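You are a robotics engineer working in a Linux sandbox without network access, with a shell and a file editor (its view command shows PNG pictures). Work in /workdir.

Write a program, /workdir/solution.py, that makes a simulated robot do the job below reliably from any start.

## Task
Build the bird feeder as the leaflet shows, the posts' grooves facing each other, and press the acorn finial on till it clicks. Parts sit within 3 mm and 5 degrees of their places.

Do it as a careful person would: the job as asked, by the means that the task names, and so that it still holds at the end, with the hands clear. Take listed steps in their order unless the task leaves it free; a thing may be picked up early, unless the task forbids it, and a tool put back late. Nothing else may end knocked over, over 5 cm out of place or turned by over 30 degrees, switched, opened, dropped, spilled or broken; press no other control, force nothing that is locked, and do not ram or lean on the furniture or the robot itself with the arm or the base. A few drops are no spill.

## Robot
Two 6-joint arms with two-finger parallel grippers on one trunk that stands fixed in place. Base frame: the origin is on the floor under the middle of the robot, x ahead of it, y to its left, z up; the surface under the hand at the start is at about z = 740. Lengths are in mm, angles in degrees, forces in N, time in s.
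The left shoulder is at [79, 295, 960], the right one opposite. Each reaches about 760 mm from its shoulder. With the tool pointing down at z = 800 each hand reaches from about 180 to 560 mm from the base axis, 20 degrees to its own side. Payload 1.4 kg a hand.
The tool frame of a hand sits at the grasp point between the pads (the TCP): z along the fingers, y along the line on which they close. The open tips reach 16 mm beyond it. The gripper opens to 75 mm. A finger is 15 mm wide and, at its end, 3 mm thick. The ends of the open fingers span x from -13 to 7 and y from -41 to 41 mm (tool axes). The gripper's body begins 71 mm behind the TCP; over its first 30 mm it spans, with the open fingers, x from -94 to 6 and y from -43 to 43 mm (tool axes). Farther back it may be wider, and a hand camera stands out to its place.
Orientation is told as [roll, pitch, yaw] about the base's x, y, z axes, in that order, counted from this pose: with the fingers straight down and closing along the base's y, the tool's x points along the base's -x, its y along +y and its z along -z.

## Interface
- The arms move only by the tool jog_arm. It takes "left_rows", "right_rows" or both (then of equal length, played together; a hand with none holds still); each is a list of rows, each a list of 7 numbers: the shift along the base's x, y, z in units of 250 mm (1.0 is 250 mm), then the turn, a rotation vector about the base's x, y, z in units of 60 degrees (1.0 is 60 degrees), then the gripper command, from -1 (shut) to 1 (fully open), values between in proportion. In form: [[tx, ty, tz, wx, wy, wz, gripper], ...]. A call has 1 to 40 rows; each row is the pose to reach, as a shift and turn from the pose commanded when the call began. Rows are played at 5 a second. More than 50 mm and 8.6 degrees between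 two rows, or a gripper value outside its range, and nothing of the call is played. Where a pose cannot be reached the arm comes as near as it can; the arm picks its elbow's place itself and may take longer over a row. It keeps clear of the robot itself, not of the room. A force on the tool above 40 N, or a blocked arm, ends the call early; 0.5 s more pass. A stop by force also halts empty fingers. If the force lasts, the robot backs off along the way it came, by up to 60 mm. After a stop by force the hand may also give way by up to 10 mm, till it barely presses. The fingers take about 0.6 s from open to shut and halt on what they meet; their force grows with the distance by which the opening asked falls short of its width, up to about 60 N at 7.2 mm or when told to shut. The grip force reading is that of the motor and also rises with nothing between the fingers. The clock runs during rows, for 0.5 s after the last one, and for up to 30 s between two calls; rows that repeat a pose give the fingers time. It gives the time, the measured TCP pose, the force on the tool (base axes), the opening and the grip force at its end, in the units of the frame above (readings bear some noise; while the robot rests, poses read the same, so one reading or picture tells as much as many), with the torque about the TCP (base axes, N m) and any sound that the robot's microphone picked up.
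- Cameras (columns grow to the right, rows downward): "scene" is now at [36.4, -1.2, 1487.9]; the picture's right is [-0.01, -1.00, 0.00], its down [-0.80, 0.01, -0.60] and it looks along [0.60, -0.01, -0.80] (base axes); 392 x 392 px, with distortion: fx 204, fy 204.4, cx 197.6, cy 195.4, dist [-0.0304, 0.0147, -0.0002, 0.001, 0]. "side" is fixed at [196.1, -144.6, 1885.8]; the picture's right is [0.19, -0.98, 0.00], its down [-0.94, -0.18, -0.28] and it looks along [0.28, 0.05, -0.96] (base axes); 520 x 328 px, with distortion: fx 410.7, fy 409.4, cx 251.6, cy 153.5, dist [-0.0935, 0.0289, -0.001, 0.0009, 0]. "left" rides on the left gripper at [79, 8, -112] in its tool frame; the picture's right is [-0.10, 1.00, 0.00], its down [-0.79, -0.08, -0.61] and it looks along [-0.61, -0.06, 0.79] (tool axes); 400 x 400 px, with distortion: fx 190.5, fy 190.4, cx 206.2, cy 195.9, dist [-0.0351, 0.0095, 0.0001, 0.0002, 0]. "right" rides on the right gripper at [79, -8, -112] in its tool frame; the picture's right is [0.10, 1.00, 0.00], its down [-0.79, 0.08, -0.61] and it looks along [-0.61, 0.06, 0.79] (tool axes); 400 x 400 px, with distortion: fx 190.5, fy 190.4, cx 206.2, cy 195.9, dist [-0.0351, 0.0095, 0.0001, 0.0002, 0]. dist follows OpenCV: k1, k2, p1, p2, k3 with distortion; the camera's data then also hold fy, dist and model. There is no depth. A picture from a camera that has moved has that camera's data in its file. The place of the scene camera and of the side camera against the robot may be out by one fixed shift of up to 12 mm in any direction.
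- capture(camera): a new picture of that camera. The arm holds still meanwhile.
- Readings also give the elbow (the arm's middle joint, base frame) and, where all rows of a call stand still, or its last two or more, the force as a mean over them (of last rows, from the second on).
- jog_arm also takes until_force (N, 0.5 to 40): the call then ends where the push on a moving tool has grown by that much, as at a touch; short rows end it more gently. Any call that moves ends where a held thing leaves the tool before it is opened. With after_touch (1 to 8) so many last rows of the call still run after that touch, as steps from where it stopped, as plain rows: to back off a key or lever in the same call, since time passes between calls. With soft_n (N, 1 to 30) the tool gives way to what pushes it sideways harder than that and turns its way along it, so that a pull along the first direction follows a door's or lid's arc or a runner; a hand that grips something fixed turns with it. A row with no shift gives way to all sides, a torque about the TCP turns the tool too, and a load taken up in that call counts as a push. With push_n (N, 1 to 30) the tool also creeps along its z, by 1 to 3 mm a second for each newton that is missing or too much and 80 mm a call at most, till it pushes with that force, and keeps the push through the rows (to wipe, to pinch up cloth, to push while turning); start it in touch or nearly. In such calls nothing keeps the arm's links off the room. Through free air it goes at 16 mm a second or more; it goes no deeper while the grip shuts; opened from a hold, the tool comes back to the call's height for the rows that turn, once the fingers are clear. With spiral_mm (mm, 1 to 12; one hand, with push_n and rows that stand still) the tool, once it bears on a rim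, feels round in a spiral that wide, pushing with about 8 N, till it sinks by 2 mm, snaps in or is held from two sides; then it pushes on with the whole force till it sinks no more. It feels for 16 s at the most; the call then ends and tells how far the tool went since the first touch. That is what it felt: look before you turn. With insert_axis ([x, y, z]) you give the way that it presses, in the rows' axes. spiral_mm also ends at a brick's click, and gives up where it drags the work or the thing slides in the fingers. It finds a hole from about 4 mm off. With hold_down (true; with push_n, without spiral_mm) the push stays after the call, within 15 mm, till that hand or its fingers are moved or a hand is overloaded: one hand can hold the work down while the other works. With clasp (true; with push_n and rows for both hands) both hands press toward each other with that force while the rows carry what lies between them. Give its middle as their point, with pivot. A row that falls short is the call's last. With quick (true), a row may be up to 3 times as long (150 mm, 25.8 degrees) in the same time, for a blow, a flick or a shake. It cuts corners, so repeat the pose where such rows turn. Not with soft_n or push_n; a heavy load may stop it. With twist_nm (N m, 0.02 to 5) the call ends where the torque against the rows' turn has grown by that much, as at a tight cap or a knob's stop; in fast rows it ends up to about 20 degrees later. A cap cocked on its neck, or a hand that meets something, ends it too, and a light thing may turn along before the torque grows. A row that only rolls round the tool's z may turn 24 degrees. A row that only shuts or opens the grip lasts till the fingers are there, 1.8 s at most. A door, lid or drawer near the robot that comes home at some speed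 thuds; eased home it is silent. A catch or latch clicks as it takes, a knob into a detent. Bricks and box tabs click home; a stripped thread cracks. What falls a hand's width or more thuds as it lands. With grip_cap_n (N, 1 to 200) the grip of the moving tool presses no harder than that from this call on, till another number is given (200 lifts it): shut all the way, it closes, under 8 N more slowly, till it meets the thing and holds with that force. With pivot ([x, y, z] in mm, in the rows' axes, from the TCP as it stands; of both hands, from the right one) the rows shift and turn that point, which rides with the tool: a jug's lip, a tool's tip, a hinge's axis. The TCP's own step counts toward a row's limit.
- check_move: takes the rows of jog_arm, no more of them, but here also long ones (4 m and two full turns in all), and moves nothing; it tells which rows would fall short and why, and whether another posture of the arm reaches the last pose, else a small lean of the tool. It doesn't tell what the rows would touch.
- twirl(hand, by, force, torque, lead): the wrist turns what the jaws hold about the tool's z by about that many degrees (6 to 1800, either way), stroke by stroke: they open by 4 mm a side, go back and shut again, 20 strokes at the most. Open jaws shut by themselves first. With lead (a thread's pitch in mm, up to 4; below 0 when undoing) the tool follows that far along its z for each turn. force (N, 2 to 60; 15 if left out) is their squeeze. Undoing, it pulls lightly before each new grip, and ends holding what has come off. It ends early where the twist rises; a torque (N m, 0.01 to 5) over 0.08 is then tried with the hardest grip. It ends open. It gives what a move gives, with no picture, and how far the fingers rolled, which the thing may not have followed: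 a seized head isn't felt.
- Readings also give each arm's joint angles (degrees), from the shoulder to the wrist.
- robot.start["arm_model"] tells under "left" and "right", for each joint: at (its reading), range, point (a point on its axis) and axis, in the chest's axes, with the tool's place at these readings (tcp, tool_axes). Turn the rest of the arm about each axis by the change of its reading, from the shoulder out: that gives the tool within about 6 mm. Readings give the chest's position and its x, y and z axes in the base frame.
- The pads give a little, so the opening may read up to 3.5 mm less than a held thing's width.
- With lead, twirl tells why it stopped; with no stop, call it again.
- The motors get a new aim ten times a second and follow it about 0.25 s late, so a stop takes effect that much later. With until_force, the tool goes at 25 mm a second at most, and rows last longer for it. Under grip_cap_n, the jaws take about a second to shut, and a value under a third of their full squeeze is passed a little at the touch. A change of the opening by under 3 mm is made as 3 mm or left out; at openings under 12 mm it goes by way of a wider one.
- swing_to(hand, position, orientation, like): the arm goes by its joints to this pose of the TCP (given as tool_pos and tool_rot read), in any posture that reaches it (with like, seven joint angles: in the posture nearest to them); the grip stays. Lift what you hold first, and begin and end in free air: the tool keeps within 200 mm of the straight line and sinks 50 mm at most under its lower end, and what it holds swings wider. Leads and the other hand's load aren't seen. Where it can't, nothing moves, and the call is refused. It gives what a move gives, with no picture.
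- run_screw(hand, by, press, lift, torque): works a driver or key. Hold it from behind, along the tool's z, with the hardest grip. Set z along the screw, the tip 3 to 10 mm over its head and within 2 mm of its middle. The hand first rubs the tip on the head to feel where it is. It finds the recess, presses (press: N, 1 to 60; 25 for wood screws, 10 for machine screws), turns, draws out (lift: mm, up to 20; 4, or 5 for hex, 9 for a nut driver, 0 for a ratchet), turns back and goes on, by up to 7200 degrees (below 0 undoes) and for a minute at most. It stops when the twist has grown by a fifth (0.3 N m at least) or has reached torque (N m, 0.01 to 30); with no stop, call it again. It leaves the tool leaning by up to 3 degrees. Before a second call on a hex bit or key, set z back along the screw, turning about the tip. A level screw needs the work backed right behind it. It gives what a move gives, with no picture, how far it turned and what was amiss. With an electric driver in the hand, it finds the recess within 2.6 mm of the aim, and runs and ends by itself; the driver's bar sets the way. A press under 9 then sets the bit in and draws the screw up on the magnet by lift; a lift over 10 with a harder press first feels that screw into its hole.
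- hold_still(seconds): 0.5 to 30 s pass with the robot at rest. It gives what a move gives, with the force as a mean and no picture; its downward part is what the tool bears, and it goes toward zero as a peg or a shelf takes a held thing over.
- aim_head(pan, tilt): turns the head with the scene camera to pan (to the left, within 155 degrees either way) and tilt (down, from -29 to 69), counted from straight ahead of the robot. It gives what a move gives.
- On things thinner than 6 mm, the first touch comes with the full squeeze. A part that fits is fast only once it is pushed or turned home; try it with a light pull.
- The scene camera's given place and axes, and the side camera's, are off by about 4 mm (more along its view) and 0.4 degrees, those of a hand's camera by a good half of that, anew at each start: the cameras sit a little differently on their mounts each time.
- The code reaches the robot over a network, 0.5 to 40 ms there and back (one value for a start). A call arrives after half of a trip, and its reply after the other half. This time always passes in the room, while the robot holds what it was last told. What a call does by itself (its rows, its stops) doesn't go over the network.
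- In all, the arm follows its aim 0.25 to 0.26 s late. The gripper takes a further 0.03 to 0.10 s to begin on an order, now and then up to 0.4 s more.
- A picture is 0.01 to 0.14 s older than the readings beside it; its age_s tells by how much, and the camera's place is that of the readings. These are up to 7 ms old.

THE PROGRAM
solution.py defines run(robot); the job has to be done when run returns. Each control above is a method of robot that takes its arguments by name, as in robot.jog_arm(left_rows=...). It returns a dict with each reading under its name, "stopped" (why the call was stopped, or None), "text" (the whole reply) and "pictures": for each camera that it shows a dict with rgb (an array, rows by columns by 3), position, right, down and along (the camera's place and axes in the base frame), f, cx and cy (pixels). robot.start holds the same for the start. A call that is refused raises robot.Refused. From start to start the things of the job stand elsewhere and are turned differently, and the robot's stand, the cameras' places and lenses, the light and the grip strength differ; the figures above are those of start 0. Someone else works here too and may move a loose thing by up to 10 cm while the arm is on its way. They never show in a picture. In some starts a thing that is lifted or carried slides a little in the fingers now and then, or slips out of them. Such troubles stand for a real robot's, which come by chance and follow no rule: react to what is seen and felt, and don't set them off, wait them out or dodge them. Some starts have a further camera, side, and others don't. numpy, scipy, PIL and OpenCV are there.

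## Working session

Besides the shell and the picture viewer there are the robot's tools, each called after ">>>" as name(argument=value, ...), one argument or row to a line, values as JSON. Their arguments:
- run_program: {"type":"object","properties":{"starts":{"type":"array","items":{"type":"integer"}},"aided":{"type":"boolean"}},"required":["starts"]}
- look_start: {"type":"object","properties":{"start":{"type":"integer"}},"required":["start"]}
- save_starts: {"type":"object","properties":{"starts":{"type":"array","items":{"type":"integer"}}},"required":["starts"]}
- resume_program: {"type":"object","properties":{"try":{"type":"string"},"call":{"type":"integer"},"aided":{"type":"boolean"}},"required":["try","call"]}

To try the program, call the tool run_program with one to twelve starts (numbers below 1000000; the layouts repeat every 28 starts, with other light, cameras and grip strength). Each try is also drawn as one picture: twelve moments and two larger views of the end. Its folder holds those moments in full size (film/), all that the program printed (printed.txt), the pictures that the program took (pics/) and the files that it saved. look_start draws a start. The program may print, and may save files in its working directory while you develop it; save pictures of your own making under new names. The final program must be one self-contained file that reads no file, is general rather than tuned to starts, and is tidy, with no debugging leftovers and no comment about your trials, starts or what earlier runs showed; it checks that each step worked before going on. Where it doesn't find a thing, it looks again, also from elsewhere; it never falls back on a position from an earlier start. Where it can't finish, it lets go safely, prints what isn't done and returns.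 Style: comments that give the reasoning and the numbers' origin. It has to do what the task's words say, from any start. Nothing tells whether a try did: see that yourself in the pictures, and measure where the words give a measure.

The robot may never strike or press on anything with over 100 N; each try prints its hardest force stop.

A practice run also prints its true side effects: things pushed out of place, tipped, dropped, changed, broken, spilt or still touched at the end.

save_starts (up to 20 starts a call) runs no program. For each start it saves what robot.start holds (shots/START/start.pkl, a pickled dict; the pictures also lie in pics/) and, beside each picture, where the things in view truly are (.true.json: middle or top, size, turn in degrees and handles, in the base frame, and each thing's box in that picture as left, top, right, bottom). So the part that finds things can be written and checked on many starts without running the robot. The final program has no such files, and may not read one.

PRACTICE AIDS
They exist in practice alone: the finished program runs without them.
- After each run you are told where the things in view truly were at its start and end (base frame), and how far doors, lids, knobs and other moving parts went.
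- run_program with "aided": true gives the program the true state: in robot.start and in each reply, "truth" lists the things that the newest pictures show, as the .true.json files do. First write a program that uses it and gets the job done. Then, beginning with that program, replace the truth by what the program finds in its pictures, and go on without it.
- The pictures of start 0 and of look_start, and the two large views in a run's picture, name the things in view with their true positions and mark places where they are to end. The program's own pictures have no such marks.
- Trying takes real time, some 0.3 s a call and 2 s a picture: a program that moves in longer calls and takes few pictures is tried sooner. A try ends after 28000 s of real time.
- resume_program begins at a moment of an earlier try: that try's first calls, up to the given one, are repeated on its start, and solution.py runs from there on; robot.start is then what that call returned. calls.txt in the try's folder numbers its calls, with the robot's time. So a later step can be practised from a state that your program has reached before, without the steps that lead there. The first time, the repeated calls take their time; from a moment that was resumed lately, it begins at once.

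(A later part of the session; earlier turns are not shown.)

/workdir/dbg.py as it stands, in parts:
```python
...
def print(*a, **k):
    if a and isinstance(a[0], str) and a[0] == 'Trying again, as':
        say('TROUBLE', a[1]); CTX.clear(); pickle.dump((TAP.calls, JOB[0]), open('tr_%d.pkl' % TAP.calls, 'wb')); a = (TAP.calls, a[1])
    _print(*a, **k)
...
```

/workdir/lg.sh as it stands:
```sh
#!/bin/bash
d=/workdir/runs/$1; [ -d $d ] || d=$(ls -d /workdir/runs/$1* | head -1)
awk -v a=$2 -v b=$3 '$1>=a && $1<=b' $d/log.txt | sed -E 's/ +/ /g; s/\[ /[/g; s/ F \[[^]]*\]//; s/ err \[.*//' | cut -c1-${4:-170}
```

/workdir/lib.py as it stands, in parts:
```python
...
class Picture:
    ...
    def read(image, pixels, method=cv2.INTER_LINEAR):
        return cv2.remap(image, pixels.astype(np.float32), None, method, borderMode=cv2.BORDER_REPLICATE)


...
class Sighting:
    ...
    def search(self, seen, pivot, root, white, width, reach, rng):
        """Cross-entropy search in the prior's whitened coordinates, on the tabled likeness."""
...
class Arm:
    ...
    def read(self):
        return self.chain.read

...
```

View /workdir/v/a.png

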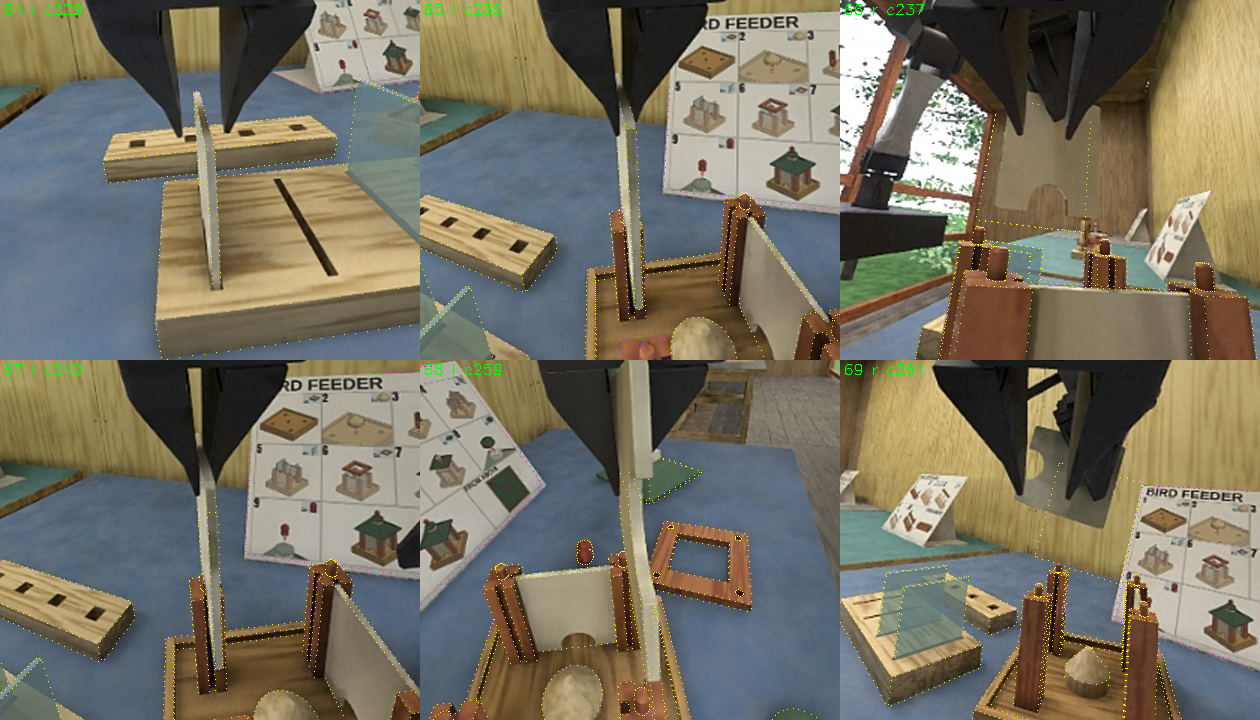

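```bash
cd /workdir && cat replay.py ld.py; sed -n 1,354p src/30_picture.py
```

```text
"""replay.py RUN CK UPTO : feed logged replies to the current code (valid till decisions diverge)"""
import sys, pickle, os, glob
run, ck, upto = sys.argv[1], sys.argv[2], int(sys.argv[3])
d = '/workdir/runs/' + run
os.makedirs('/tmp/rp', exist_ok=True); os.chdir('/tmp/rp')
g = {'__name__': '__main__'}
exec(open('/workdir/solution.py').read().replace("if isinstance(_v, type) and _v.__module__ == __name__", "if isinstance(_v, type) and _v.__module__ == '__main__'"), g)
calls = pickle.load(open(d + '/calls.pkl', 'rb')); shots = {c: s for c, s, _ in pickle.load(open(d + '/shots.pkl', 'rb'))}
class Stop(BaseException): pass
class R:
    Refused = ValueError
    start = {'t': 5}
    def __getattr__(s, name):
        def call(**k):
            i = g['TAP'].calls
            if i >= upto: raise Stop
            n, kk, r = calls[i]
            if n != name: print('diverged at', i, name, n); raise Stop
            r = dict(r)
            if name == 'capture': r['pictures'] = dict([shots[i + 1]])
            return r
        return call
g['TAP'] = g['Tap'](R())
job = g['restore'](d + '/ck_%s.pkl' % ck)
try: job.build()
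except Stop: pass
g['OUT'].flush(); print(open('log.txt').read())
"""load(run, file) -> (g, job) with the current practice build"""
import sys, pickle, os
def load(run, name):
    os.makedirs('/tmp/rp', exist_ok=True); os.chdir('/tmp/rp')
    g = {'__name__': '__main__'}
    exec(open('/workdir/solution.py').read(), g)
    class R:
        Refused = ValueError; start = {'t': 5}
    g['TAP'] = g['Tap'](R())
    return g, g['restore']('/workdir/runs/%s/%s.pkl' % (run, name))
# ---------------------------------------------------------------------------
# Pictures: colours, and the fit of a shape's edges to the edges seen.
# ---------------------------------------------------------------------------

# The materials' colours, sampled from pictures, as (log red/green, log blue/green) from neutral grey.
# Shade and blur move a colour toward grey, so each is a ray: its usual value, the weakest and
# strongest share of that, and the angle by which it may stray.
COLOURS = {
    "table": ((-0.13, 0.16), 0.4, 2.5, 40),
    "green": ((-0.21, -0.23), 0.35, 2.0, 32),
    "pale": ((0.135, -0.27), 0.3, 1.6, 17),
    "oak": ((0.26, -0.48), 0.55, 2.0, 12),
    "cedar": ((0.45, -0.37), 0.35, 2.0, 13),
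    "red": ((0.72, -0.19), 0.35, 2.5, 20),
}
PAINTS = [*COLOURS, "glass", "paper"]
GAMMA = 2.0  # of the cameras' brightness values
STEP = 0.25  # px between the points at which a line across an edge is read


def soft(x):
    return np.clip(0.5 + x, 0, 1)


class Picture:
    def __init__(self, shot, grey=None):
        self.reported = shift(*shot["position"])
        u, _, vt = np.linalg.svd(np.array([shot["right"], shot["down"], shot["along"]]).T)
        self.reported[:3, :3] = u @ vt
        self.focal = np.array([shot["f"], shot.get("fy", shot["f"])])
        self.centre = np.array([shot["cx"], shot["cy"]])
        self.distortion = np.array(shot.get("dist", np.zeros(5)), float)
        rgb = np.asarray(shot["rgb"], np.float32)[..., :3]
        self.size = np.array(rgb.shape[1::-1])
        # Blur spreads light, not its gamma-coded value: only in linear light is an edge where it seems.
        self.light = (rgb / 255) ** GAMMA
        smooth = cv2.GaussianBlur(rgb, (0, 0), 0.7) + 4
        self.bright = smooth.mean(2)
        chroma = np.log(smooth[..., ::2] / smooth[..., 1:2])
        # The blue table is the white balance; a picture with little of it keeps the camera's last one.
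        blue = (chroma[..., 1] - chroma[..., 0] > 0.14) & (chroma[..., 1] > 0.03) & (self.bright > 45)
        if blue.mean() > (0.01 if grey is None else 0.2):
            grey = np.median(chroma[blue], 0) - COLOURS["table"][0]
        self.grey = grey
        self.chroma = (chroma - (0 if grey is None else grey)).astype(np.float32)
        self.matches = {}

    def match(self, colour):
        """How well each pixel fits the colour, from 0 to 1."""
        if colour not in self.matches:
            red, blue = self.chroma[..., 0], self.chroma[..., 1]
            if colour == "glass":    # a pane takes red out of whatever lies behind it
                fit = soft((0.09 - red) / 0.08) * (1 - self.match("table"))
            elif colour == "paper":
                fit = soft((0.13 - np.hypot(red - 0.015, blue + 0.04)) / 0.05) * soft((self.bright - 110) / 30)
            else:
                (u, v), weakest, strongest, stray = COLOURS[colour]
                along, across = (red * u + blue * v) / (u * u + v * v), (red * v - blue * u) / (u * u + v * v)
                fit = (soft((along - weakest) / 0.25) * soft((strongest - along) / 0.4)
                       * soft((stray - np.abs(np.arctan2(across, along)) / RAD) / (0.6 * stray)))
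            self.matches[colour] = fit.astype(np.float32)
        return self.matches[colour]

    def project(self, points):
        """Pixels of points that are given in the camera's frame."""
        depth = np.maximum(points[..., 2], 1.0)
        x, y = points[..., 0] / depth, points[..., 1] / depth
        k1, k2, p1, p2, k3 = self.distortion
        r = np.minimum(x * x + y * y, 3.0)
        gain = 1 + r * (k1 + r * (k2 + r * k3))
        return np.stack([x * gain + 2 * p1 * x * y + p2 * (r + 2 * x * x),
                         y * gain + 2 * p2 * x * y + p1 * (r + 2 * y * y)], -1) * self.focal + self.centre

    def rays(self, pixels):
        plain = (np.asarray(pixels, float).reshape(-1, 1, 2) - self.centre) / self.focal
        flat = cv2.undistortPoints(plain, np.eye(3), self.distortion).reshape(-1, 2)
        return np.column_stack([flat, np.ones(len(flat))])

    def contains(self, pixels, border=3):
        return ((pixels > border) & (pixels < self.size - 1 - border)).all(-1)

    @staticmethod
    def read(image, pixels, method=cv2.INTER_LINEAR):
        return cv2.remap(image, pixels.astype(np.float32), None, method, borderMode=cv2.BORDER_REPLICATE)


def unhidden(eye, points, bodies, balls=None):
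    """Which points the eye sees past the bodies, given as (shape, pose, swell), and past the balls."""
    seen = np.ones(len(points), bool)
    ways = points - eye
    lengths = np.maximum((ways * ways).sum(1), 1e-9)

    def passes(centre, radius):
        nearest = np.clip(ways @ (centre - eye) / lengths, 0, 1)[:, None] * ways + eye
        return seen & (((nearest - centre) ** 2).sum(1) < radius ** 2)

    for shape, pose, swell in bodies:
        near = np.flatnonzero(passes(carry(pose, shape.centre), shape.radius + max(swell, 0)))
        if len(near):
            back = inverse(pose)
            seen[near] = np.isinf(shape.entries(carry(back, eye), carry(back, points[near]), swell).min(1))
    for ball in () if balls is None else balls:
        seen &= ~passes(ball[:3], ball[3])
    return seen


class Outline:
    """Points on the visible edges of some rigidly joined shapes, as one picture should show them."""

    def __init__(self, picture, camera, members, others, balls=None, spacing=3.0):
        self.picture, self.camera = picture, camera
        eye, to_camera = camera[:3, 3], inverse(camera)
        # A shape's own edges lie on its skin, so it hides only what is a little under that.
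        bodies = [(shape, pose, -0.35) for shape, pose in members] + others
        columns = []
        for shape, pose in members:
            ends = carry(pose, shape.edges(carry(inverse(pose), eye)))
            ends = ends[carry(to_camera, ends)[..., 2].min(1) > 15]
            pixels = picture.project(carry(to_camera, ends))
            length = np.linalg.norm(pixels[:, 1] - pixels[:, 0], axis=1)
            count = np.clip(np.round(length / spacing), 1, 40).astype(int) * (length > 0.3)
            edge = np.repeat(np.arange(len(ends)), count)
            share = (np.arange(len(edge)) - np.repeat(np.cumsum(count) - count, count) + 0.5) / count[edge]
            way = ends[edge, 1] - ends[edge, 0]
            points = ends[edge, 0] + way * share[:, None]
            keep = picture.contains(picture.project(carry(to_camera, points))) & (points[:, 2] > TABLE - 2)
            keep[keep] = unhidden(eye, points[keep], bodies, balls)
            points, way, edge = points[keep], way[keep], edge[keep]
            if not len(points):
                continue
            pixels = picture.project(carry(to_camera, points))
            along = picture.project(carry(to_camera, points + way * 0.01)) - pixels
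            normal = along[:, ::-1] * (-1, 1) / np.linalg.norm(along, axis=1)[:, None]
            # Which colour of this shape, if any, lies just to either side of the edge.
            sides = []
            for sign in (-1, 1):
                far = carry(inverse(pose) @ camera, picture.rays(pixels + sign * 0.6 * normal) * 3000)
                entries = shape.entries(carry(inverse(pose), eye), far)
                sides.append(np.where(np.isinf(entries.min(1)), "", np.array(shape.colours)[entries.argmin(1)]))
            stands_for = np.minimum(length[edge] / count[edge], 6.0)
            columns.append((points, pixels, normal, np.stack(sides, 1), stands_for, np.bincount(edge)[edge]))
        self.length = 0.0
        if columns:
            self.points, self.pixels, self.normal, self.sides, self.span, self.fellows = (
                np.concatenate(column) for column in zip(*columns))
            self.length = self.span.sum()
            local = carry(to_camera, self.points)
            self.scale = picture.focal[0] / local[:, 2]
            slant = -(self.normal * local[:, :2]).sum(1) / local[:, 2]
            self.pull = np.column_stack([self.normal, slant]) * self.scale[:, None] @ camera[:3, :3].T

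    def slopes(self, pivot):
        """Pixels that each edge point moves across its edge per mm and degree of a nudge about pivot."""
        return np.hstack([self.pull, np.cross(self.points - pivot, self.pull) * RAD])

    def scan(self, reach, step):
        """Across each edge point: offsets, edge strength, and the own colour's fit on either side."""
        gap = max(1, round(1.0 / step))
        count = int(reach / step) + 2 * gap
        offsets = np.arange(-count, count + 1) * step
        across = self.pixels[:, None] + self.normal[:, None] * offsets[None, :, None]
        along = (self.normal[:, ::-1] * (1, -1))[:, None] * np.minimum(self.span / 3, 1.2)[:, None, None]
        light = sum(Picture.read(self.picture.light, across + k * along, cv2.INTER_CUBIC) for k in (-1, 0, 1)) / 3
        change = np.linalg.norm(light[:, 3 * gap:-gap] - light[:, gap:-3 * gap], axis=2)
        level = np.linalg.norm(light[:, 3 * gap:-gap] + light[:, gap:-3 * gap], axis=2) / 2
        own = np.where(self.sides[:, 0] != "", self.sides[:, 0], self.sides[:, 1])
        fits = np.zeros((2,) + change.shape, np.float32)
        for side, window in enumerate((slice(0, -4 * gap), slice(4 * gap, None))):
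            wanted = np.where(self.sides[:, side] != "", self.sides[:, side], own)
            for colour in set(wanted) - {""}:
                rows = wanted == colour
                fits[side, rows] = Picture.read(self.picture.match(colour), across[rows][:, window])
        inside = (self.sides != "").T[:, :, None]
        contrast = change / (level + 0.03)
        return offsets[2 * gap:-2 * gap], change, contrast, (fits * inside).max(0), (fits * ~inside).max(0)

    def likeness(self, reach):
        """Table of how much each offset looks like this edge, for searching."""
        offsets, _, contrast, inner, outer = self.scan(reach, 1.0)
        rim = (self.sides == "").any(1)[:, None]
        edge = np.minimum(contrast / 0.45, 1) * (0.25 + 0.75 * inner)
        table = 0.6 * edge + 0.5 * rim * (inner - outer) + 0.15 * inner
        return offsets, (table * self.span[:, None]).astype(np.float32)

    def nearest_edges(self, reach):
        """Offset of the best edge near each point, its error in px (inf: none), and the colour's fit."""
        offsets, change, contrast, inner, _ = self.scan(reach.max() + 0.5, STEP)
        peak = np.zeros(change.shape, bool)
        peak[:, 1:-1] = (change[:, 1:-1] > change[:, :-2]) & (change[:, 1:-1] >= change[:, 2:])
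        worth = peak * np.minimum(contrast, 0.7) * (0.3 + 0.7 * inner) * np.exp(-1.2 * (offsets / reach[:, None]) ** 2)
        worth[np.abs(offsets) > reach[:, None] + 0.3] = 0
        rows, best = np.arange(len(change)), np.clip(worth.argmax(1), 1, len(offsets) - 2)
        before, at, after = (change[rows, best + k] for k in (-1, 0, 1))
        offset = offsets[best] + STEP * np.clip((before - after) / (2 * (before - 2 * at + after) - 1e-9), -1, 1)
        strength = contrast[rows, best]
        error = np.where((worth[rows, best] > 0) & (strength > 0.1), np.hypot(0.18, 0.07 / (strength + 1e-3)), np.inf)
        return offset, error, inner[:, len(offsets) // 2]


class Sighting:
    """Result of fitting shapes to a picture: a nudge about pivot, and what the edges say about it."""

    def __init__(self, picture, camera, members, others, balls, pivot, spread, rng):
        self.step, self.length = np.zeros(6), 0.0
        self.edge_share = self.colour_share = self.score = self.surprise = 0.0
        self.information, self.evidence = np.zeros((6, 6)), np.zeros(6)
        self.slopes = None   # of the nudge, per state of the filter

        def outline(spacing):
            moved = nudge(self.step, pivot)
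            return Outline(picture, camera, [(shape, moved @ pose) for shape, pose in members], others, balls, spacing)

        values, vectors = np.linalg.eigh(spread)
        root = vectors * np.sqrt(np.maximum(values, 1e-10))
        prior = np.linalg.inv(root @ root.T)
        seen = outline(3.0)
        self.expected = seen.length
        if seen.length < 15:
            return
        doubt = np.linalg.norm(seen.slopes(pivot) @ root, axis=1)
        if np.percentile(doubt, 80) > 0.9:
            white, width = np.zeros(6), np.eye(6) * 1.2
            for reach in (3 * doubt.max() + 2, doubt.max() + 3):
                white, width = self.search(seen, pivot + self.step[:3], root, white, width, min(reach, 45), rng)
                self.step = root @ white
                seen = outline(3.0)
                if seen.length < 15:
                    return
        for widest in (2.5, 1.8, 1.2):
            reach = np.clip(2.5 * np.linalg.norm(seen.slopes(pivot) @ root, axis=1) + 0.8, 1.2, widest)
            offset, error, colour = seen.nearest_edges(reach)
            slopes = seen.slopes(pivot + self.step[:3])
            # Points of one edge share a bias (bevel, shade) of about 0.15 px and 0.1 mm: it must not average out.
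            weight = 1 / (error ** 2 * 3 / seen.span + seen.fellows * (0.15 ** 2 + (0.1 * seen.scale) ** 2))
            change = np.zeros(6)
            for _ in range(6):
                trust = weight / (1 + ((offset - slopes @ change) / (0.45 * widest)) ** 2) ** 2
                self.information = slopes.T * trust @ slopes
                self.evidence = slopes.T @ (trust * (offset + slopes @ self.step))
                change = np.linalg.solve(self.information + prior, self.evidence) - self.step
            self.step = self.step + change
            hit = np.isfinite(error) & (np.abs(offset - slopes @ change) < 0.7)
            self.length = seen.length
            # Lines within the outline may well be too faint or too close together to show.
            self.edge_share = np.average(hit, weights=seen.span * np.where(hit | (seen.sides == "").any(1), 1, 0.4))
            self.colour_share = np.average(colour, weights=seen.span)
            self.score = (seen.span * (hit * (0.5 + 0.5 * colour) - 0.35)).sum()
            if widest > 1.2:
                seen = outline(3.0)
                if seen.length < 15:
                    break
        self.surprise = float(self.step @ prior @ self.step)

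    def edged(self, share):
        """Whether this share of the edges is there; a surprise of 45 is past all chance for six unknowns."""
        return self.length > 25 and self.edge_share > share and self.surprise < 45

    @property
    def good(self):
        return self.edged(0.55) and self.colour_share > 0.4

    def search(self, seen, pivot, root, white, width, reach, rng):
        """Cross-entropy search in the prior's whitened coordinates, on the tabled likeness."""
        offsets, table = seen.likeness(reach)
        rows = np.arange(0, len(table), len(table) // 300 + 1)
        slopes, start = seen.slopes(pivot)[rows] @ root, white
        for _ in range(4):
            tries = white + rng.standard_normal((700, 6)) @ width.T
            columns = np.clip(np.rint((tries - start) @ slopes.T - offsets[0]), 0, len(offsets) - 1).astype(int)
            score = table[rows, columns].sum(1) / seen.span[rows].sum() - 0.005 * (tries ** 2).sum(1)
            best = tries[np.argsort(-score)[:24]]
            white = best[:8].mean(0)
            width = np.linalg.cholesky(np.cov(best.T) + 1e-3 * np.eye(6))
        return white, width * 1.5


def silhouette(picture, camera, members, zoom, border):
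    """The members painted far to near, as a colour number per pixel (0: none), and the patch's corner."""
    local = np.concatenate([carry(inverse(camera) @ pose, shape.corners) for shape, pose in members])
    if local[:, 2].min() < 30:
        return None, None
    pixels = (picture.project(local) + 0.5) * zoom - 0.5
    corner = np.floor(pixels.min(0)).astype(int) - border
    patch = np.zeros(np.ceil(pixels.max(0)).astype(int)[::-1] - corner[::-1] + border + 1, np.uint8)
    fine = ((pixels - corner) * 16).round().astype(np.int32)
    counts = np.array([len(hull) for shape, _ in members for hull in shape.hulls])
    starts, colours = np.cumsum(counts) - counts, [colour for shape, _ in members for colour in shape.colours]
    for k in np.argsort(-np.linalg.norm(np.add.reduceat(local, starts), axis=1) / counts):
        outline = cv2.convexHull(fine[starts[k]:starts[k] + counts[k]])
        cv2.fillConvexPoly(patch, outline, PAINTS.index(colours[k]) + 1, shift=4)
    return patch, corner


class Search:
    """Finds where the members' colours are, by sliding their silhouette over a picture.

    Pixels that other things have taken count as outside.
    """

    BORDER = 120

    def __init__(self, picture, camera, members, pitch, taken):
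        self.picture, self.camera, self.members, self.pitch = picture, camera, members, pitch
        centres = [carry(pose, shape.centre) for shape, pose in members]
        self.middle = np.mean(centres, 0)
        self.radius = max(math.dist(centre, self.middle) + shape.radius for centre, (shape, _) in zip(centres, members))
        self.colours = {colour for shape, _ in members for colour in shape.colours}
        self.main = picture.match(members[0][0].colour) * (1 - taken)
        self.layers = {colour: picture.match(colour) * (1 - 0.8 * taken) for colour in self.colours}
        self.layers["outside"] = (1 - self.main + np.maximum(picture.match("table"), taken)) / 2
        self.zoomed = {}

    def slide(self, name, zoom, mask, low, high):
        if (name, zoom) not in self.zoomed:
            layer = cv2.resize(self.layers[name], None, fx=zoom, fy=zoom,
                               interpolation=cv2.INTER_AREA if zoom < 1 else cv2.INTER_LINEAR)
            self.zoomed[name, zoom] = np.pad(layer, self.BORDER, constant_values=0.3)
        window = self.zoomed[name, zoom][low[1]:high[1], low[0]:high[0]]
        return cv2.matchTemplate(window, mask.astype(np.float32), cv2.TM_CCORR)

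    def near(self, pose):
        """The best level shift of this pose within the pitch, as (score, pose)."""
        point = carry(pose, self.middle)
        local = carry(inverse(self.camera), point)
        pixel = self.picture.project(local)
        if local[2] < 60 or not self.picture.contains(pixel, 0):
            return 0.0, pose
        scale = self.picture.focal[0] / local[2]
        (column, row), wide = pixel.astype(int), int((0.75 * self.pitch + self.radius / 2) * scale) + 2
        around = self.main[max(row - wide, 0):row + wide, max(column - wide, 0):column + wide]
        if around.sum() < 0.05 * (self.radius * scale) ** 2:
            return 0.0, pose
        zoom = 2.0 ** min(1, math.floor(math.log2(34 / (self.radius * scale))))
        reach = int(0.75 * self.pitch * scale * zoom) + 2
        patch, corner = silhouette(self.picture, self.camera, [(s, pose @ p) for s, p in self.members], zoom, 4)
        if patch is None:
            return 0.0, pose
        low, high = corner + self.BORDER - reach, corner + self.BORDER + reach + patch.shape[::-1]
        if low.min() < 0 or (high > self.picture.size * zoom + 2 * self.BORDER - 1).any():
            return 0.0, pose
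        inside = (patch > 0).astype(np.uint8)
        ring = cv2.dilate(inside, np.ones((7, 7), np.uint8)) - inside
        fits = sum(self.slide(colour, zoom, patch == PAINTS.index(colour) + 1, low, high) for colour in self.colours)
        _, score, _, at = cv2.minMaxLoc(fits / inside.sum() * self.slide("outside", zoom, ring, low, high) / ring.sum())
        ray = self.camera[:3, :3] @ self.picture.rays(pixel + (np.array(at) - reach) / zoom)[0]
        move = self.camera[:3, 3] + ray * (point[2] - self.camera[2, 3]) / min(ray[2], -1e-3) - point
        return score * (np.linalg.norm(move) < 2 * self.pitch), shift(*move) @ pose

    def ranked(self, places, attitudes):
        """All places in a few attitudes, then the best places in all of them; best first."""
        few = [attitudes[int(len(attitudes) * share)] for share in (0, 0.27, 0.62)][:len(attitudes)]
        rough = {place: max(self.near(shift(*place) @ way)[0] for way in few) for place in places}
        found = [self.near(shift(*place) @ way) for place in sorted(rough, key=rough.get)[-7:] for way in attitudes]
        return sorted(found, key=lambda pair: -pair[0])
```

```bash
cd /workdir && cat > /tmp/st1.py <<'EOF'
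import re, glob, numpy as np
def vec(s): return np.array([float(x) for x in s.split()])
rows=[]; ent=[]
for f in sorted(glob.glob('/workdir/runs/02[4-9]*/log.txt')+glob.glob('/workdir/runs/03*/log.txt')):
    L=open(f).read().split('\n'); last=None; second=False; kind=None; prevstroke=None; pend=None
    for i,l in enumerate(L):
        if ' SEAT ' in l: kind=l.split()[3]; second=False
        if 'SEATED' in l: kind=None
        if kind not in ('wall','pane'): continue
        if 'SECOND LOOK' in l: second=True
        if '  line ' in l: second=False
        m=re.search(r'rel \[([^\]]*)\] \[([^\]]*)\]',l)
        c=re.search(r'confirm (wall|pane) (\w+) (\d+)/([\d.]+)/([\d.]+)/(\d+)',l)
        if c and m and last is not None:
            d=np.r_[vec(m[1]),vec(m[2])]-last
            rows.append((f.split('/')[3],l.split()[0],c[1],second,c[2],int(c[3]),float(c[4]),float(c[5]),int(c[6]),d.round(1), 'SHIFTED' in L[i-1]))
        if m: last=np.r_[vec(m[1]),vec(m[2])]
        s=re.search(r'stroke (\w+) corner \[([^\]]*)\]',l)
        if s:
            if pend: ent.append(pend+(vec(s[2]),)); pend=None
            prevstroke=vec(s[2])
        if 'ENTER' in l and 'True' in l: pend=(f.split('/')[3],l.split()[0],kind,prevstroke)
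for sec in (True,False):
  for k in ('wall','pane'):
    R=[r for r in rows if r[3]==sec and r[2]==k and not r[0].startswith('033_start154')]
    print('second' if sec else 'own',k,len(R),'True',sum(r[4]=='True' for r in R),'edge pct',np.percentile([r[6] for r in R if r[4]=='True'],[0,2,5,10,25,50]).round(2))
print('big changes / weak fits')
for r in rows:
    if r[4]!='True' or np.abs(r[9][:3]).max()>4 or r[6]<0.65 or r[10]:
        if not (r[0]=='033_start154' and int(r[1])>250): print(*r)
h=np.array([e[3][2] for e in ent if e[0]!='033_start154']); print('after sweep',len(h),np.percentile(h,[0,5,25,50,75,95,100]))
for e in ent:
    if e[4][2]>-95 or e[3][2]>-9.5: print(e)
EOF
python3 /tmp/st1.py
```

```text
second wall 123 True 121 edge pct [0.59 0.62 0.66 0.68 0.72 0.79]
second pane 103 True 103 edge pct [0.62 0.72 0.75 0.77 0.84 0.89]
own wall 364 True 361 edge pct [0.57 0.65 0.71 0.77 0.84 0.88]
own pane 313 True 309 edge pct [0.56 0.62 0.69 0.75 0.82 0.86]
big changes / weak fits
026_start22 230 wall True True 280 0.63 0.8 0 [-1.7  0.1  1.1  0.   0.8  0.1] False
026_start22 263 pane False True 134 0.64 1.0 0 [ 0.   0.   0.  -0.6  0.   0. ] False
026_start23 203 pane False True 94 0.58 0.83 0 [ 0.9 -0.5 -0.9 -0.7 -1.1  0.3] False
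026_start23 215 pane True True 227 0.77 0.9 3 [ 3.9  0.3 -5.2  0.  -0.7  1.7] False
026_start27 254 wall False True 526 0.88 0.94 1 [-11.5   0.1  -8.7   0.2   6.2  -0.1] False
026_start29 240 pane False False 136 0.54 1.0 0 [0. 0. 0. 0. 0. 0.] False
026_start30 143 wall False True 189 0.95 1.0 5 [-1.9 -0.1 -5.5 -0.2 -0.7 -0.9] False
026_start30 145 wall True True 341 0.81 0.96 13 [  1.7  -0.4 -11.7   0.1   0.6   0.4] False
026_start30 155 wall False False 101 0.5 0.98 0 [0. 0. 0. 0. 0. 0.] False
026_start32 193 wall True True 279 0.59 0.85 3 [-1.1  0.  -6.4  0.   0.3  0. ] False
026_start32 213 wall False True 369 0.91 1.0 1 [ 1.5  0.1 -4.2 -0.1 -1.1  0. ] False
026_start32 274 pane False True 128 0.63 1.0 0 [ 0.9 -0.2 -0.6 -0.3 -1.   0.1] False
028_start119 248 pane False True 121 0.62 1.0 0 [-1.1  1.2  0.2  1.3  1.4  0.2] False
028_start121 190 wall False True 124 0.57 0.94 0 [ 0.   0.   0.  -0.4 -0.1  0. ] False
028_start123 150 wall False True 99 0.63 0.98 0 [ 0.   0.   0.  -0.5  0.   0. ] False
028_start123 194 pane False False 140 0.47 0.94 3 [0. 0. 0. 0. 0. 0.] False
028_start123 218 pane False True 188 0.9 0.68 8 [-3.8 -1.5  6.1 -2.3 -1.4  0. ] False
028_start123 230 pane False True 315 0.82 0.87 2 [ 7.5  0.1 -1.5 -0.1 -2.5 -0.4] False
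028_start123 232 pane True True 297 0.91 0.79 8 [ 1.  -0.1 -4.5  0.1  3.4  0.1] False
028_start124 222 wall False False 115 0.52 0.79 7 [0. 0. 0. 0. 0. 0.] False
028_start125 132 wall False True 97 0.6 0.98 0 [ 0.  -0.1 -0.   0.3  0.   0. ] False
028_start126 231 wall True False 324 0.44 0.84 7 [0. 0. 0. 0. 0. 0.] False
028_start126 233 wall True False 380 0.39 0.81 4 [0. 0. 0. 0. 0. 0.] False
028_start127 212 wall False True 412 0.79 0.88 2 [ 0.4 -0.2  4.4 -0.3  0.3 -0.1] False
028_start128 255 pane False False 92 0.52 0.99 0 [0. 0. 0. 0. 0. 0.] False
028_start129 233 wall True True 331 0.63 1.0 1 [-0.3  0.1  0.5 -0.1  0.   0. ] False
028_start129 288 pane False True 104 0.56 0.93 0 [ 0.   0.  -0.   0.4 -0.   0.1] False
029_start117 184 wall False True 551 0.87 0.89 3 [ 9.6 -0.2 -5.9 -0.3 -4.9  0. ] False
029_start117 261 pane True True 250 0.62 0.85 1 [-0.3  0.   0.3  0.   0.1  0. ] False
029_start131 175 wall True True 270 0.61 0.88 0 [ 0.3  0.   0.1  0.  -0.1  0. ] False
029_start131 207 wall False None 70 0.5 0.81 1 [0. 0. 0. 0. 0. 0.] False
029_start131 231 pane False False 133 0.55 0.99 0 [0. 0. 0. 0. 0. 0.] False
032_start142 213 wall True True 311 0.61 1.0 4 [ 0.2 -0.1 -1.2  0.   0.1  0. ] False
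032_start142 247 pane False True 125 0.64 1.0 0 [ 0.2  0.7  1.2  0.4 -0.2  0. ] False
032_start143 288 pane False True 105 0.61 0.98 0 [-1.2  0.4 -0.2  0.3  1.4 -0.7] False
033_start146 177 wall True True 399 0.79 0.96 2 [ 3.2 -0.1 -5.4 -0.1 -1.6 -0.1] False
033_start146 197 wall False True 319 0.93 0.93 2 [ 2.7  0.2 -4.3  0.  -2.8 -0.2] False
033_start149 179 wall True True 380 0.69 0.97 1 [ 0.  -0.2 -4.4 -0.1  0.1 -0.1] False
033_start150 217 pane False True 106 0.57 0.41 0 [ 0.  -0.1 -0.   0.6  0.   0. ] False
033_start151 199 pane False True 138 0.59 0.88 3 [ 3.2 -0.3  2.7 -0.4 -4.6  0.3] False
033_start151 221 pane False True 103 0.6 0.89 2 [ 0.   0.1  0.  -1.9  0.   0. ] False
033_start152 197 wall False True 101 0.63 0.99 0 [ 0.   0.1  0.  -0.7 -0.   0. ] False
033_start153 133 wall False True 89 0.64 0.84 0 [ 0.   0.1  0.  -0.3  0.   0. ] False
033_start153 155 wall False True 101 0.65 0.75 1 [ 0.1 -0.9  4.6  0.3 -0.8  0.8] False
033_start153 187 pane False True 312 0.85 0.95 1 [ 4.2  0.1  0.8 -0.1 -1.7 -0.3] False
033_start154 188 wall True True 290 0.62 1.0 1 [-0.4  0.1 -0.1  0.   0.4  0. ] False
033_start154 237 wall True True 369 0.56 0.97 13 [-14.1   0.1  -9.4   0.    2.3   0. ] False
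033_start154 240 wall False True 376 0.89 0.89 2 [19.  -0.4  5.4 -0.4 -7.   0.2] False
after sweep 223 [-18.2  -15.18 -13.5  -12.7  -11.65 -10.11  -5.3 ]
('026_start22', '190', 'wall', array([-0.9, -0.1, -9. ]), array([  -0.5,   -0.6, -101.4]))
('026_start22', '259', 'pane', array([-0.5, -0.8, -9.1]), array([  -0.8,   -0.4, -100.8]))
('026_start32', '175', 'wall', array([ 0.6,  1.8, -8.9]), array([  1.9,   0.3, -94.1]))
('028_start120', '252', 'wall', array([ 0.2, -1. , -9.1]), array([ -0.1,  -0.5, -99.7]))
('028_start121', '186', 'wall', array([-0.3, -0.4, -9. ]), array([  0.3,  -0.5, -96.9]))
('028_start122', '240', 'pane', array([ -3.5,   0.7, -15.4]), array([ -2.8,   0.3, -90.6]))
('029_start117', '193', 'wall', array([ -1.9,   0.3, -12.3]), array([ -1.4,  -0.1, -93.5]))
('029_start134', '248', 'wall', array([ 1. ,  0. , -9.1]), array([  -0.7,   -0.9, -100.6]))
('029_start134', '365', 'pane', array([ 3.2,  0.2, -5.3]), array([-1.700e+00,  1.000e-01, -1.006e+02]))
('033_start154', '244', 'wall', array([-1.1,  0.3, -8.7]), array([ 30.9, -14.9, -61.4]))
('033_start154', '267', 'wall', array([ -0. ,  -0.7, -13.3]), array([ 28.7,  12.2, -67.7]))
('033_start154', '291', 'wall', array([ -7.,   2., -17.]), array([ -1.6,  -3.7, -49.4]))
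('033_start154', '322', 'wall', array([ -2.8,   5.1, -18.1]), array([ 17.7,  -2.2, -39.6]))
('033_start154', '354', 'wall', array([ -4.6,   0.5, -15.3]), array([-12.7,   0.5, -29.8]))
```

```bash
cd /workdir && cat > /tmp/st2.py <<'EOF'
import re, glob, collections
n=collections.Counter()
for f in sorted(glob.glob('/workdir/runs/02[6-9]*/log.txt')+glob.glob('/workdir/runs/03[2-9]*/log.txt')):
    for l in open(f):
        c=re.search(r'confirm ([a-z ]+) True (\d+)/([\d.]+)/([\d.]+)/(\d+)',l)
        if c:
            n[c[1]]+=1
            if float(c[3])<0.55+min(int(c[5]),15)/75 and not ('154' in f and int(l.split()[0])>250): print(f.split('/')[3], l[:110].rstrip())
print(n)
EOF
python3 /tmp/st2.py; ./lg.sh 033_start145 345 372 170 | grep -v "  pic"; ./lg.sh 033_start150 108 119 170| grep -v "  pic"
```

```text
026_start21   24   54.3   confirm base True 2027/0.69/0.97/11
026_start24  242  507.9   confirm base True 1965/0.74/0.86/26
026_start25  285  566.5   confirm base True 135/0.55/0.96/2
026_start25  297  598.0   confirm base True 123/0.53/0.97/0
026_start32  193  423.2   confirm wall True 279/0.59/0.85/3 rel [ -0.6   1.1 120.7] [0.3 0.6 0. ] F [0.7 0.3 0. ] gap 3.0
028_start122   32   76.4   confirm base True 2068/0.74/0.97/19
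028_start122  323  631.1   confirm base True 1336/0.58/0.85/6
028_start124  332  659.9   confirm base True 772/0.65/0.95/9
028_start124  342  680.8   confirm acorn True 116/0.72/1.00/20
028_start127  299  646.0   confirm frame True 937/0.66/0.84/30
028_start127  301  647.7   confirm frame True 1318/0.72/0.77/14
029_start116  185  378.6   confirm base True 2099/0.74/0.92/21
029_start133   29   58.4   confirm base True 1940/0.68/0.97/10
029_start139  358  714.7   confirm base True 866/0.59/0.73/3
032_start142  301  634.5   confirm base True 256/0.53/0.82/3
032_start142  321  664.3   confirm base True 254/0.50/0.87/3
032_start143  384  740.8   confirm base True 732/0.59/0.78/3
033_start144   46   95.1   confirm acorn True 137/0.63/0.77/10 rel [ 2.7  2.9 -4.2] [ 0.5  3.2 -0. ] F [ 1.7 -0.9 -1.1] gap
033_start151  199  408.2   confirm pane True 138/0.59/0.88/3 rel [ 3.  -0.2  2.7] [-0.4 -4.6  0.1] F [ 0.6  0.5 -1.5] gap 2
033_start152  312  629.9   confirm cupola True 248/0.74/0.84/19 rel [-0.1  0.3 52.7] [-1.1  0.8  0.2] F [1.3 1.2 0.7] gap 5
033_start152  348  704.5   confirm base True 736/0.66/0.95/12
033_start153  276  581.9   confirm cupola True 224/0.64/0.50/7 rel [ 2.6 -1.3 -6.9] [-2.6 -5.8  1.3] F [-2.   0.4 -1.9] gap
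033_start153  278  587.0   confirm cupola True 222/0.74/0.67/41
033_start154  237  475.0   confirm wall True 369/0.56/0.97/13 rel [-11.6   0.7 115.4] [ 0.1  0.8 -0.3] F [-1.2  1.2 -0.1] g
033_start155  303  657.2   confirm frame True 1001/0.59/0.83/24
033_start155  314  673.6   confirm frame True 1242/0.63/0.73/9
033_start155  360  762.4   confirm cupola True 271/0.72/0.71/16 rel [-2.5  2.4 46.7] [ 0.1 -2.1 -0.1] F [2.3 0.5 0.7] gap 5
Counter({'base': 3143, 'post': 1593, 'wall': 773, 'pane': 621, 'acorn': 596, 'post rack': 528, 'panel rack': 436, 'cone': 338, 'cupola': 314, 'roof': 289, 'frame': 269})
 345 674.9 grip 0 gap 54.7 
 346 676.6 line r miss [-0.1 -0.1 3.1] 
 346 676.6 SEAT cupola [415.1 -1.5 934.2]
 347 685.2 travel r [412.6 -3.4 1003. ] q [38.1 27.7 66.7 60.5 5.3 8. ]
 348 685.2 confirm base True 1204/0.91/0.99/11 
 348 685.2 pic 88 panel:252/0.85/1 roof:1205/0.94/8 rel [2.2 2. 50.2] [0. 0.7 0.3] gap 54.7
 348 685.2 confirm cupola True 274/0.87/0.75/1 rel [2.8 2.1 49.9] [0.1 0.9 0.2] gap 54.7 doubt [0.2, 0.3, 0.2, 0.2, 0.2, 0.6]
 349 686.8 line r miss [0.6 1.4 0.6] rel [-1.4 -0.4 41.4] [0.1 -0. 0.3] gap 54.7 
 350 686.8 confirm base True 1224/0.92/0.98/3 
 350 686.8 pic 89 panel:234/0.86/1 roof:1209/0.92/2 rel [-1.1 -0.1 40.9] [-0. 0.1 0.3] gap 54.7
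 350 686.8 confirm cupola True 270/0.80/0.76/0 rel [-1.1 -0.1 40.8] [-0. 0.1 0.2] gap 54.7 doubt [0.2, 0.2, 0.2, 0.2, 0.2, 0.5]
 351 689.8 stroke True corner [-1.4 0.2 -8.2] rel [-1.4 0.2 19.8] [0. 0.2 -0.1] gap 54.7
 351 689.8 ENTER cupola True [0. 0.]
 352 691.7 stroke True corner [-1.2 0.2 -28.3] rel [-1.2 0.2 -0.3] [0. 0.1 0.3] gap 54.7
 352 691.7 LOWER cupola True
 353 693.2 grip 74.0 gap 73.4 rel [0. 0. 0.] [0. 0. 0.] gap 73.4
 354 695.0 line r miss [0.4 -0. 0.8] rel [0. 0. 0.] [0. 0. 0.] gap 73.4 
 355 695.0 confirm base True 1526/0.88/0.90/3 
 355 695.0 pic 90 panel:167/0.86/1 post :171/0.93/0 roof:1029/0.93/15 rel [0. 0. 0.] [0. 0. 0.] gap 73.4
 355 695.0 confirm cupola True 233/0.91/0.67/1 rel [0. 0.2 -0.2] [0.2 -0. 0. ] gap 73.4 doubt [0.2, 0.2, 0.2, 0.3, 0.3, 0.0]
 355 695.0 misfit 0.10 
 355 695.0 SEATED rel [0. 0.2 -0.2] [0.2 -0. 0. ] gap 73.4
 355 695.0 CHECKPOINT 12
 355 695.0 PICK acorn right tilt 88 [573.1 -271. 751.7]
 356 703.7 travel r [572.5 -275.7 806. ] q [-2.5 73.3 27.7 83.1 0.5 -84.5]
 357 703.7 pic 91 
 357 703.7 confirm acorn True 149/0.96/1.00/13 
 357 703.7 TROUBLE the right arm cannot reach
 357 703.7 PICK acorn right tilt 88 [583.3 -273.5 751.7]
 358 713.9 travel r [563.6 -274.1 801.2] q [2.4 54. 66.1 44.4 1.3 1.8]
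 359 713.9 pic 92 
 359 713.9 confirm acorn True 121/0.85/0.98/10 
 360 715.5 line r miss [0.6 0.6 0.9] 
 361 715.5 pic 93 
 361 715.5 confirm acorn True 130/1.00/0.93/1 
 362 716.9 line r miss [1.4 0.5 0.9] 
 363 718.4 grip 0 gap 35.4 
 364 720.1 line r miss [1.2 0.1 3.2] 
 364 720.1 SEAT acorn [440. -222. 750.9]
 365 725.1 travel r [437.3 -264.8 759.6] q [5.2 34.7 113.4 16.4 -1.6 -5.5]
 366 725.1 pic 94 base:203/0.99/0 rel [0.2 -1. 24.4] [0.1 -0.1 0. ] gap 35.4
 366 725.1 confirm acorn True 101/0.97/0.90/1 rel [0.4 -1.5 24.9] [-0.5 -0.4 -0. ] gap 35.4 doubt [1.6, 1.7, 0.7, 1.2, 0.7, 1.4]
 367 727.3 stroke True corner [1.2 -0.8 -3.5] rel [1.2 -0.8 -3.5] [0.2 -0.6 -0. ] gap 35.4
 367 727.3 LOWER acorn True
 368 728.8 grip 54.431763229819964 gap 54.1 rel [0. 0. 0.] [0. 0. 0.] gap 54.1
 369 730.6 line r miss [-1.3 1.2 0.2] rel [0. 0. 0.] [0. 0. 0.] gap 54.1 
 370 730.6 pic 95 base:509/0.85/3 rel [0. 0. 0.] [0. 0. 0.] gap 54.1
 370 730.6 confirm acorn True 120/0.97/0.97/8 rel [1.2 3.5 -0. ] [0. 0. -0.] gap 54.1 doubt [1.3, 0.0, 0.6, 0.0, 3.0, 0.1]
 370 730.6 SEATED rel [1.2 3.5 -0. ] [0. 0. -0.] gap 54.1
 370 730.6 PICK acorn right tilt 63 [436.5 -240. 752.7]
 371 736.7 travel r [436. -268.8 799.8] q [-11.2 42.3 97.7 49.6 24.6 -78.3]
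 372 736.7 pic 96 
 372 736.7 confirm acorn True 117/0.84/1.00/3 
 108 212.2 stroke True corner [0.1 0.2 -11.2] rel [0.2 0.2 4.8] [-0.3 0.1 0.2] gap 23.2
 108 212.2 ENTER post True [0. 0.]
 109 213.7 stroke True corner [0.1 0.1 -15.5] rel [0.1 0.1 0.5] [-0.1 0. -0. ] gap 23.2
 109 213.7 LOWER post True
 110 215.2 grip 42.0 gap 42.2 rel [0. 0. 0.] [0. 0. 0.] gap 42.2
 111 216.9 line l miss [0. -0.6 -0.1] rel [0. 0. 0.] [0. 0. 0.] gap 42.2 
 112 216.9 confirm base True 2459/0.86/0.86/3 
 112 216.9 pic 32 base:1050/0.91/3 panel:477/0.99/1 post :382/0.92/1 roof:368/0.72/2 post:477/0.88/1 pane:269/0.86/1 post:183/0.98/0 post:227/0.76/0 pane:189/0.74/1 rel [
 112 216.9 confirm post True 275/0.74/0.85/1 rel [-0. 0. 0.] [-0.3 -0.1 -0.8] gap 42.2 doubt [0.3, 0.2, 0.1, 0.1, 0.2, 0.5]
 112 216.9 misfit 0.17 
 112 216.9 SEATED rel [-0. 0. 0.] [-0.3 -0.1 -0.8] gap 42.2
 112 216.9 CHECKPOINT 05
 112 216.9 PICK wall left tilt 10 [257.1 353.9 796.8]
 113 221.7 travel l [247.9 351.3 884.5] q [15.4 -17.8 140.3 43.9 0.7 2.9]
 114 221.7 confirm panel rack True 1794/0.87/0.88/13 
 114 221.7 pic 33 panel:637/0.99/8 post :167/0.99/0 base:151/0.79/2 wall:285/0.93/4 pane:326/0.77/0 pane:287/0.75/0 
 114 221.7 confirm wall True 271/0.85/0.95/1 
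 115 222.5 !! None ["left hand out of reach, approached as far as the arm can: row 1 (row 1: the arm would meet the robot's body; short by 5.0 mm and 1.0 degrees)"]
 115 222.5 line l miss [5.3 1.6 -26.3] STOPPED
 115 222.5 TROUBLE the left hand met something
 115 222.5 PICK wall left tilt 5 [256.9 353.7 796.8]
 116 223.7 travel l [252.8 353.2 881.6] q [15. -11.2 136.5 45.9 1.7 3.3]
 117 223.7 confirm panel rack True 1812/0.88/0.90/3 
 117 223.7 pic 34 panel:641/0.94/2 post :151/1.00/2 wall:291/0.91/3 pane:336/0.83/0 pane:269/0.77/0 
 117 223.7 confirm wall True 271/0.83/0.95/1 
 118 225.4 line l miss [0.7 0.4 3.2] 
 119 226.5 line l miss [0.2 0. 2.3] 
```

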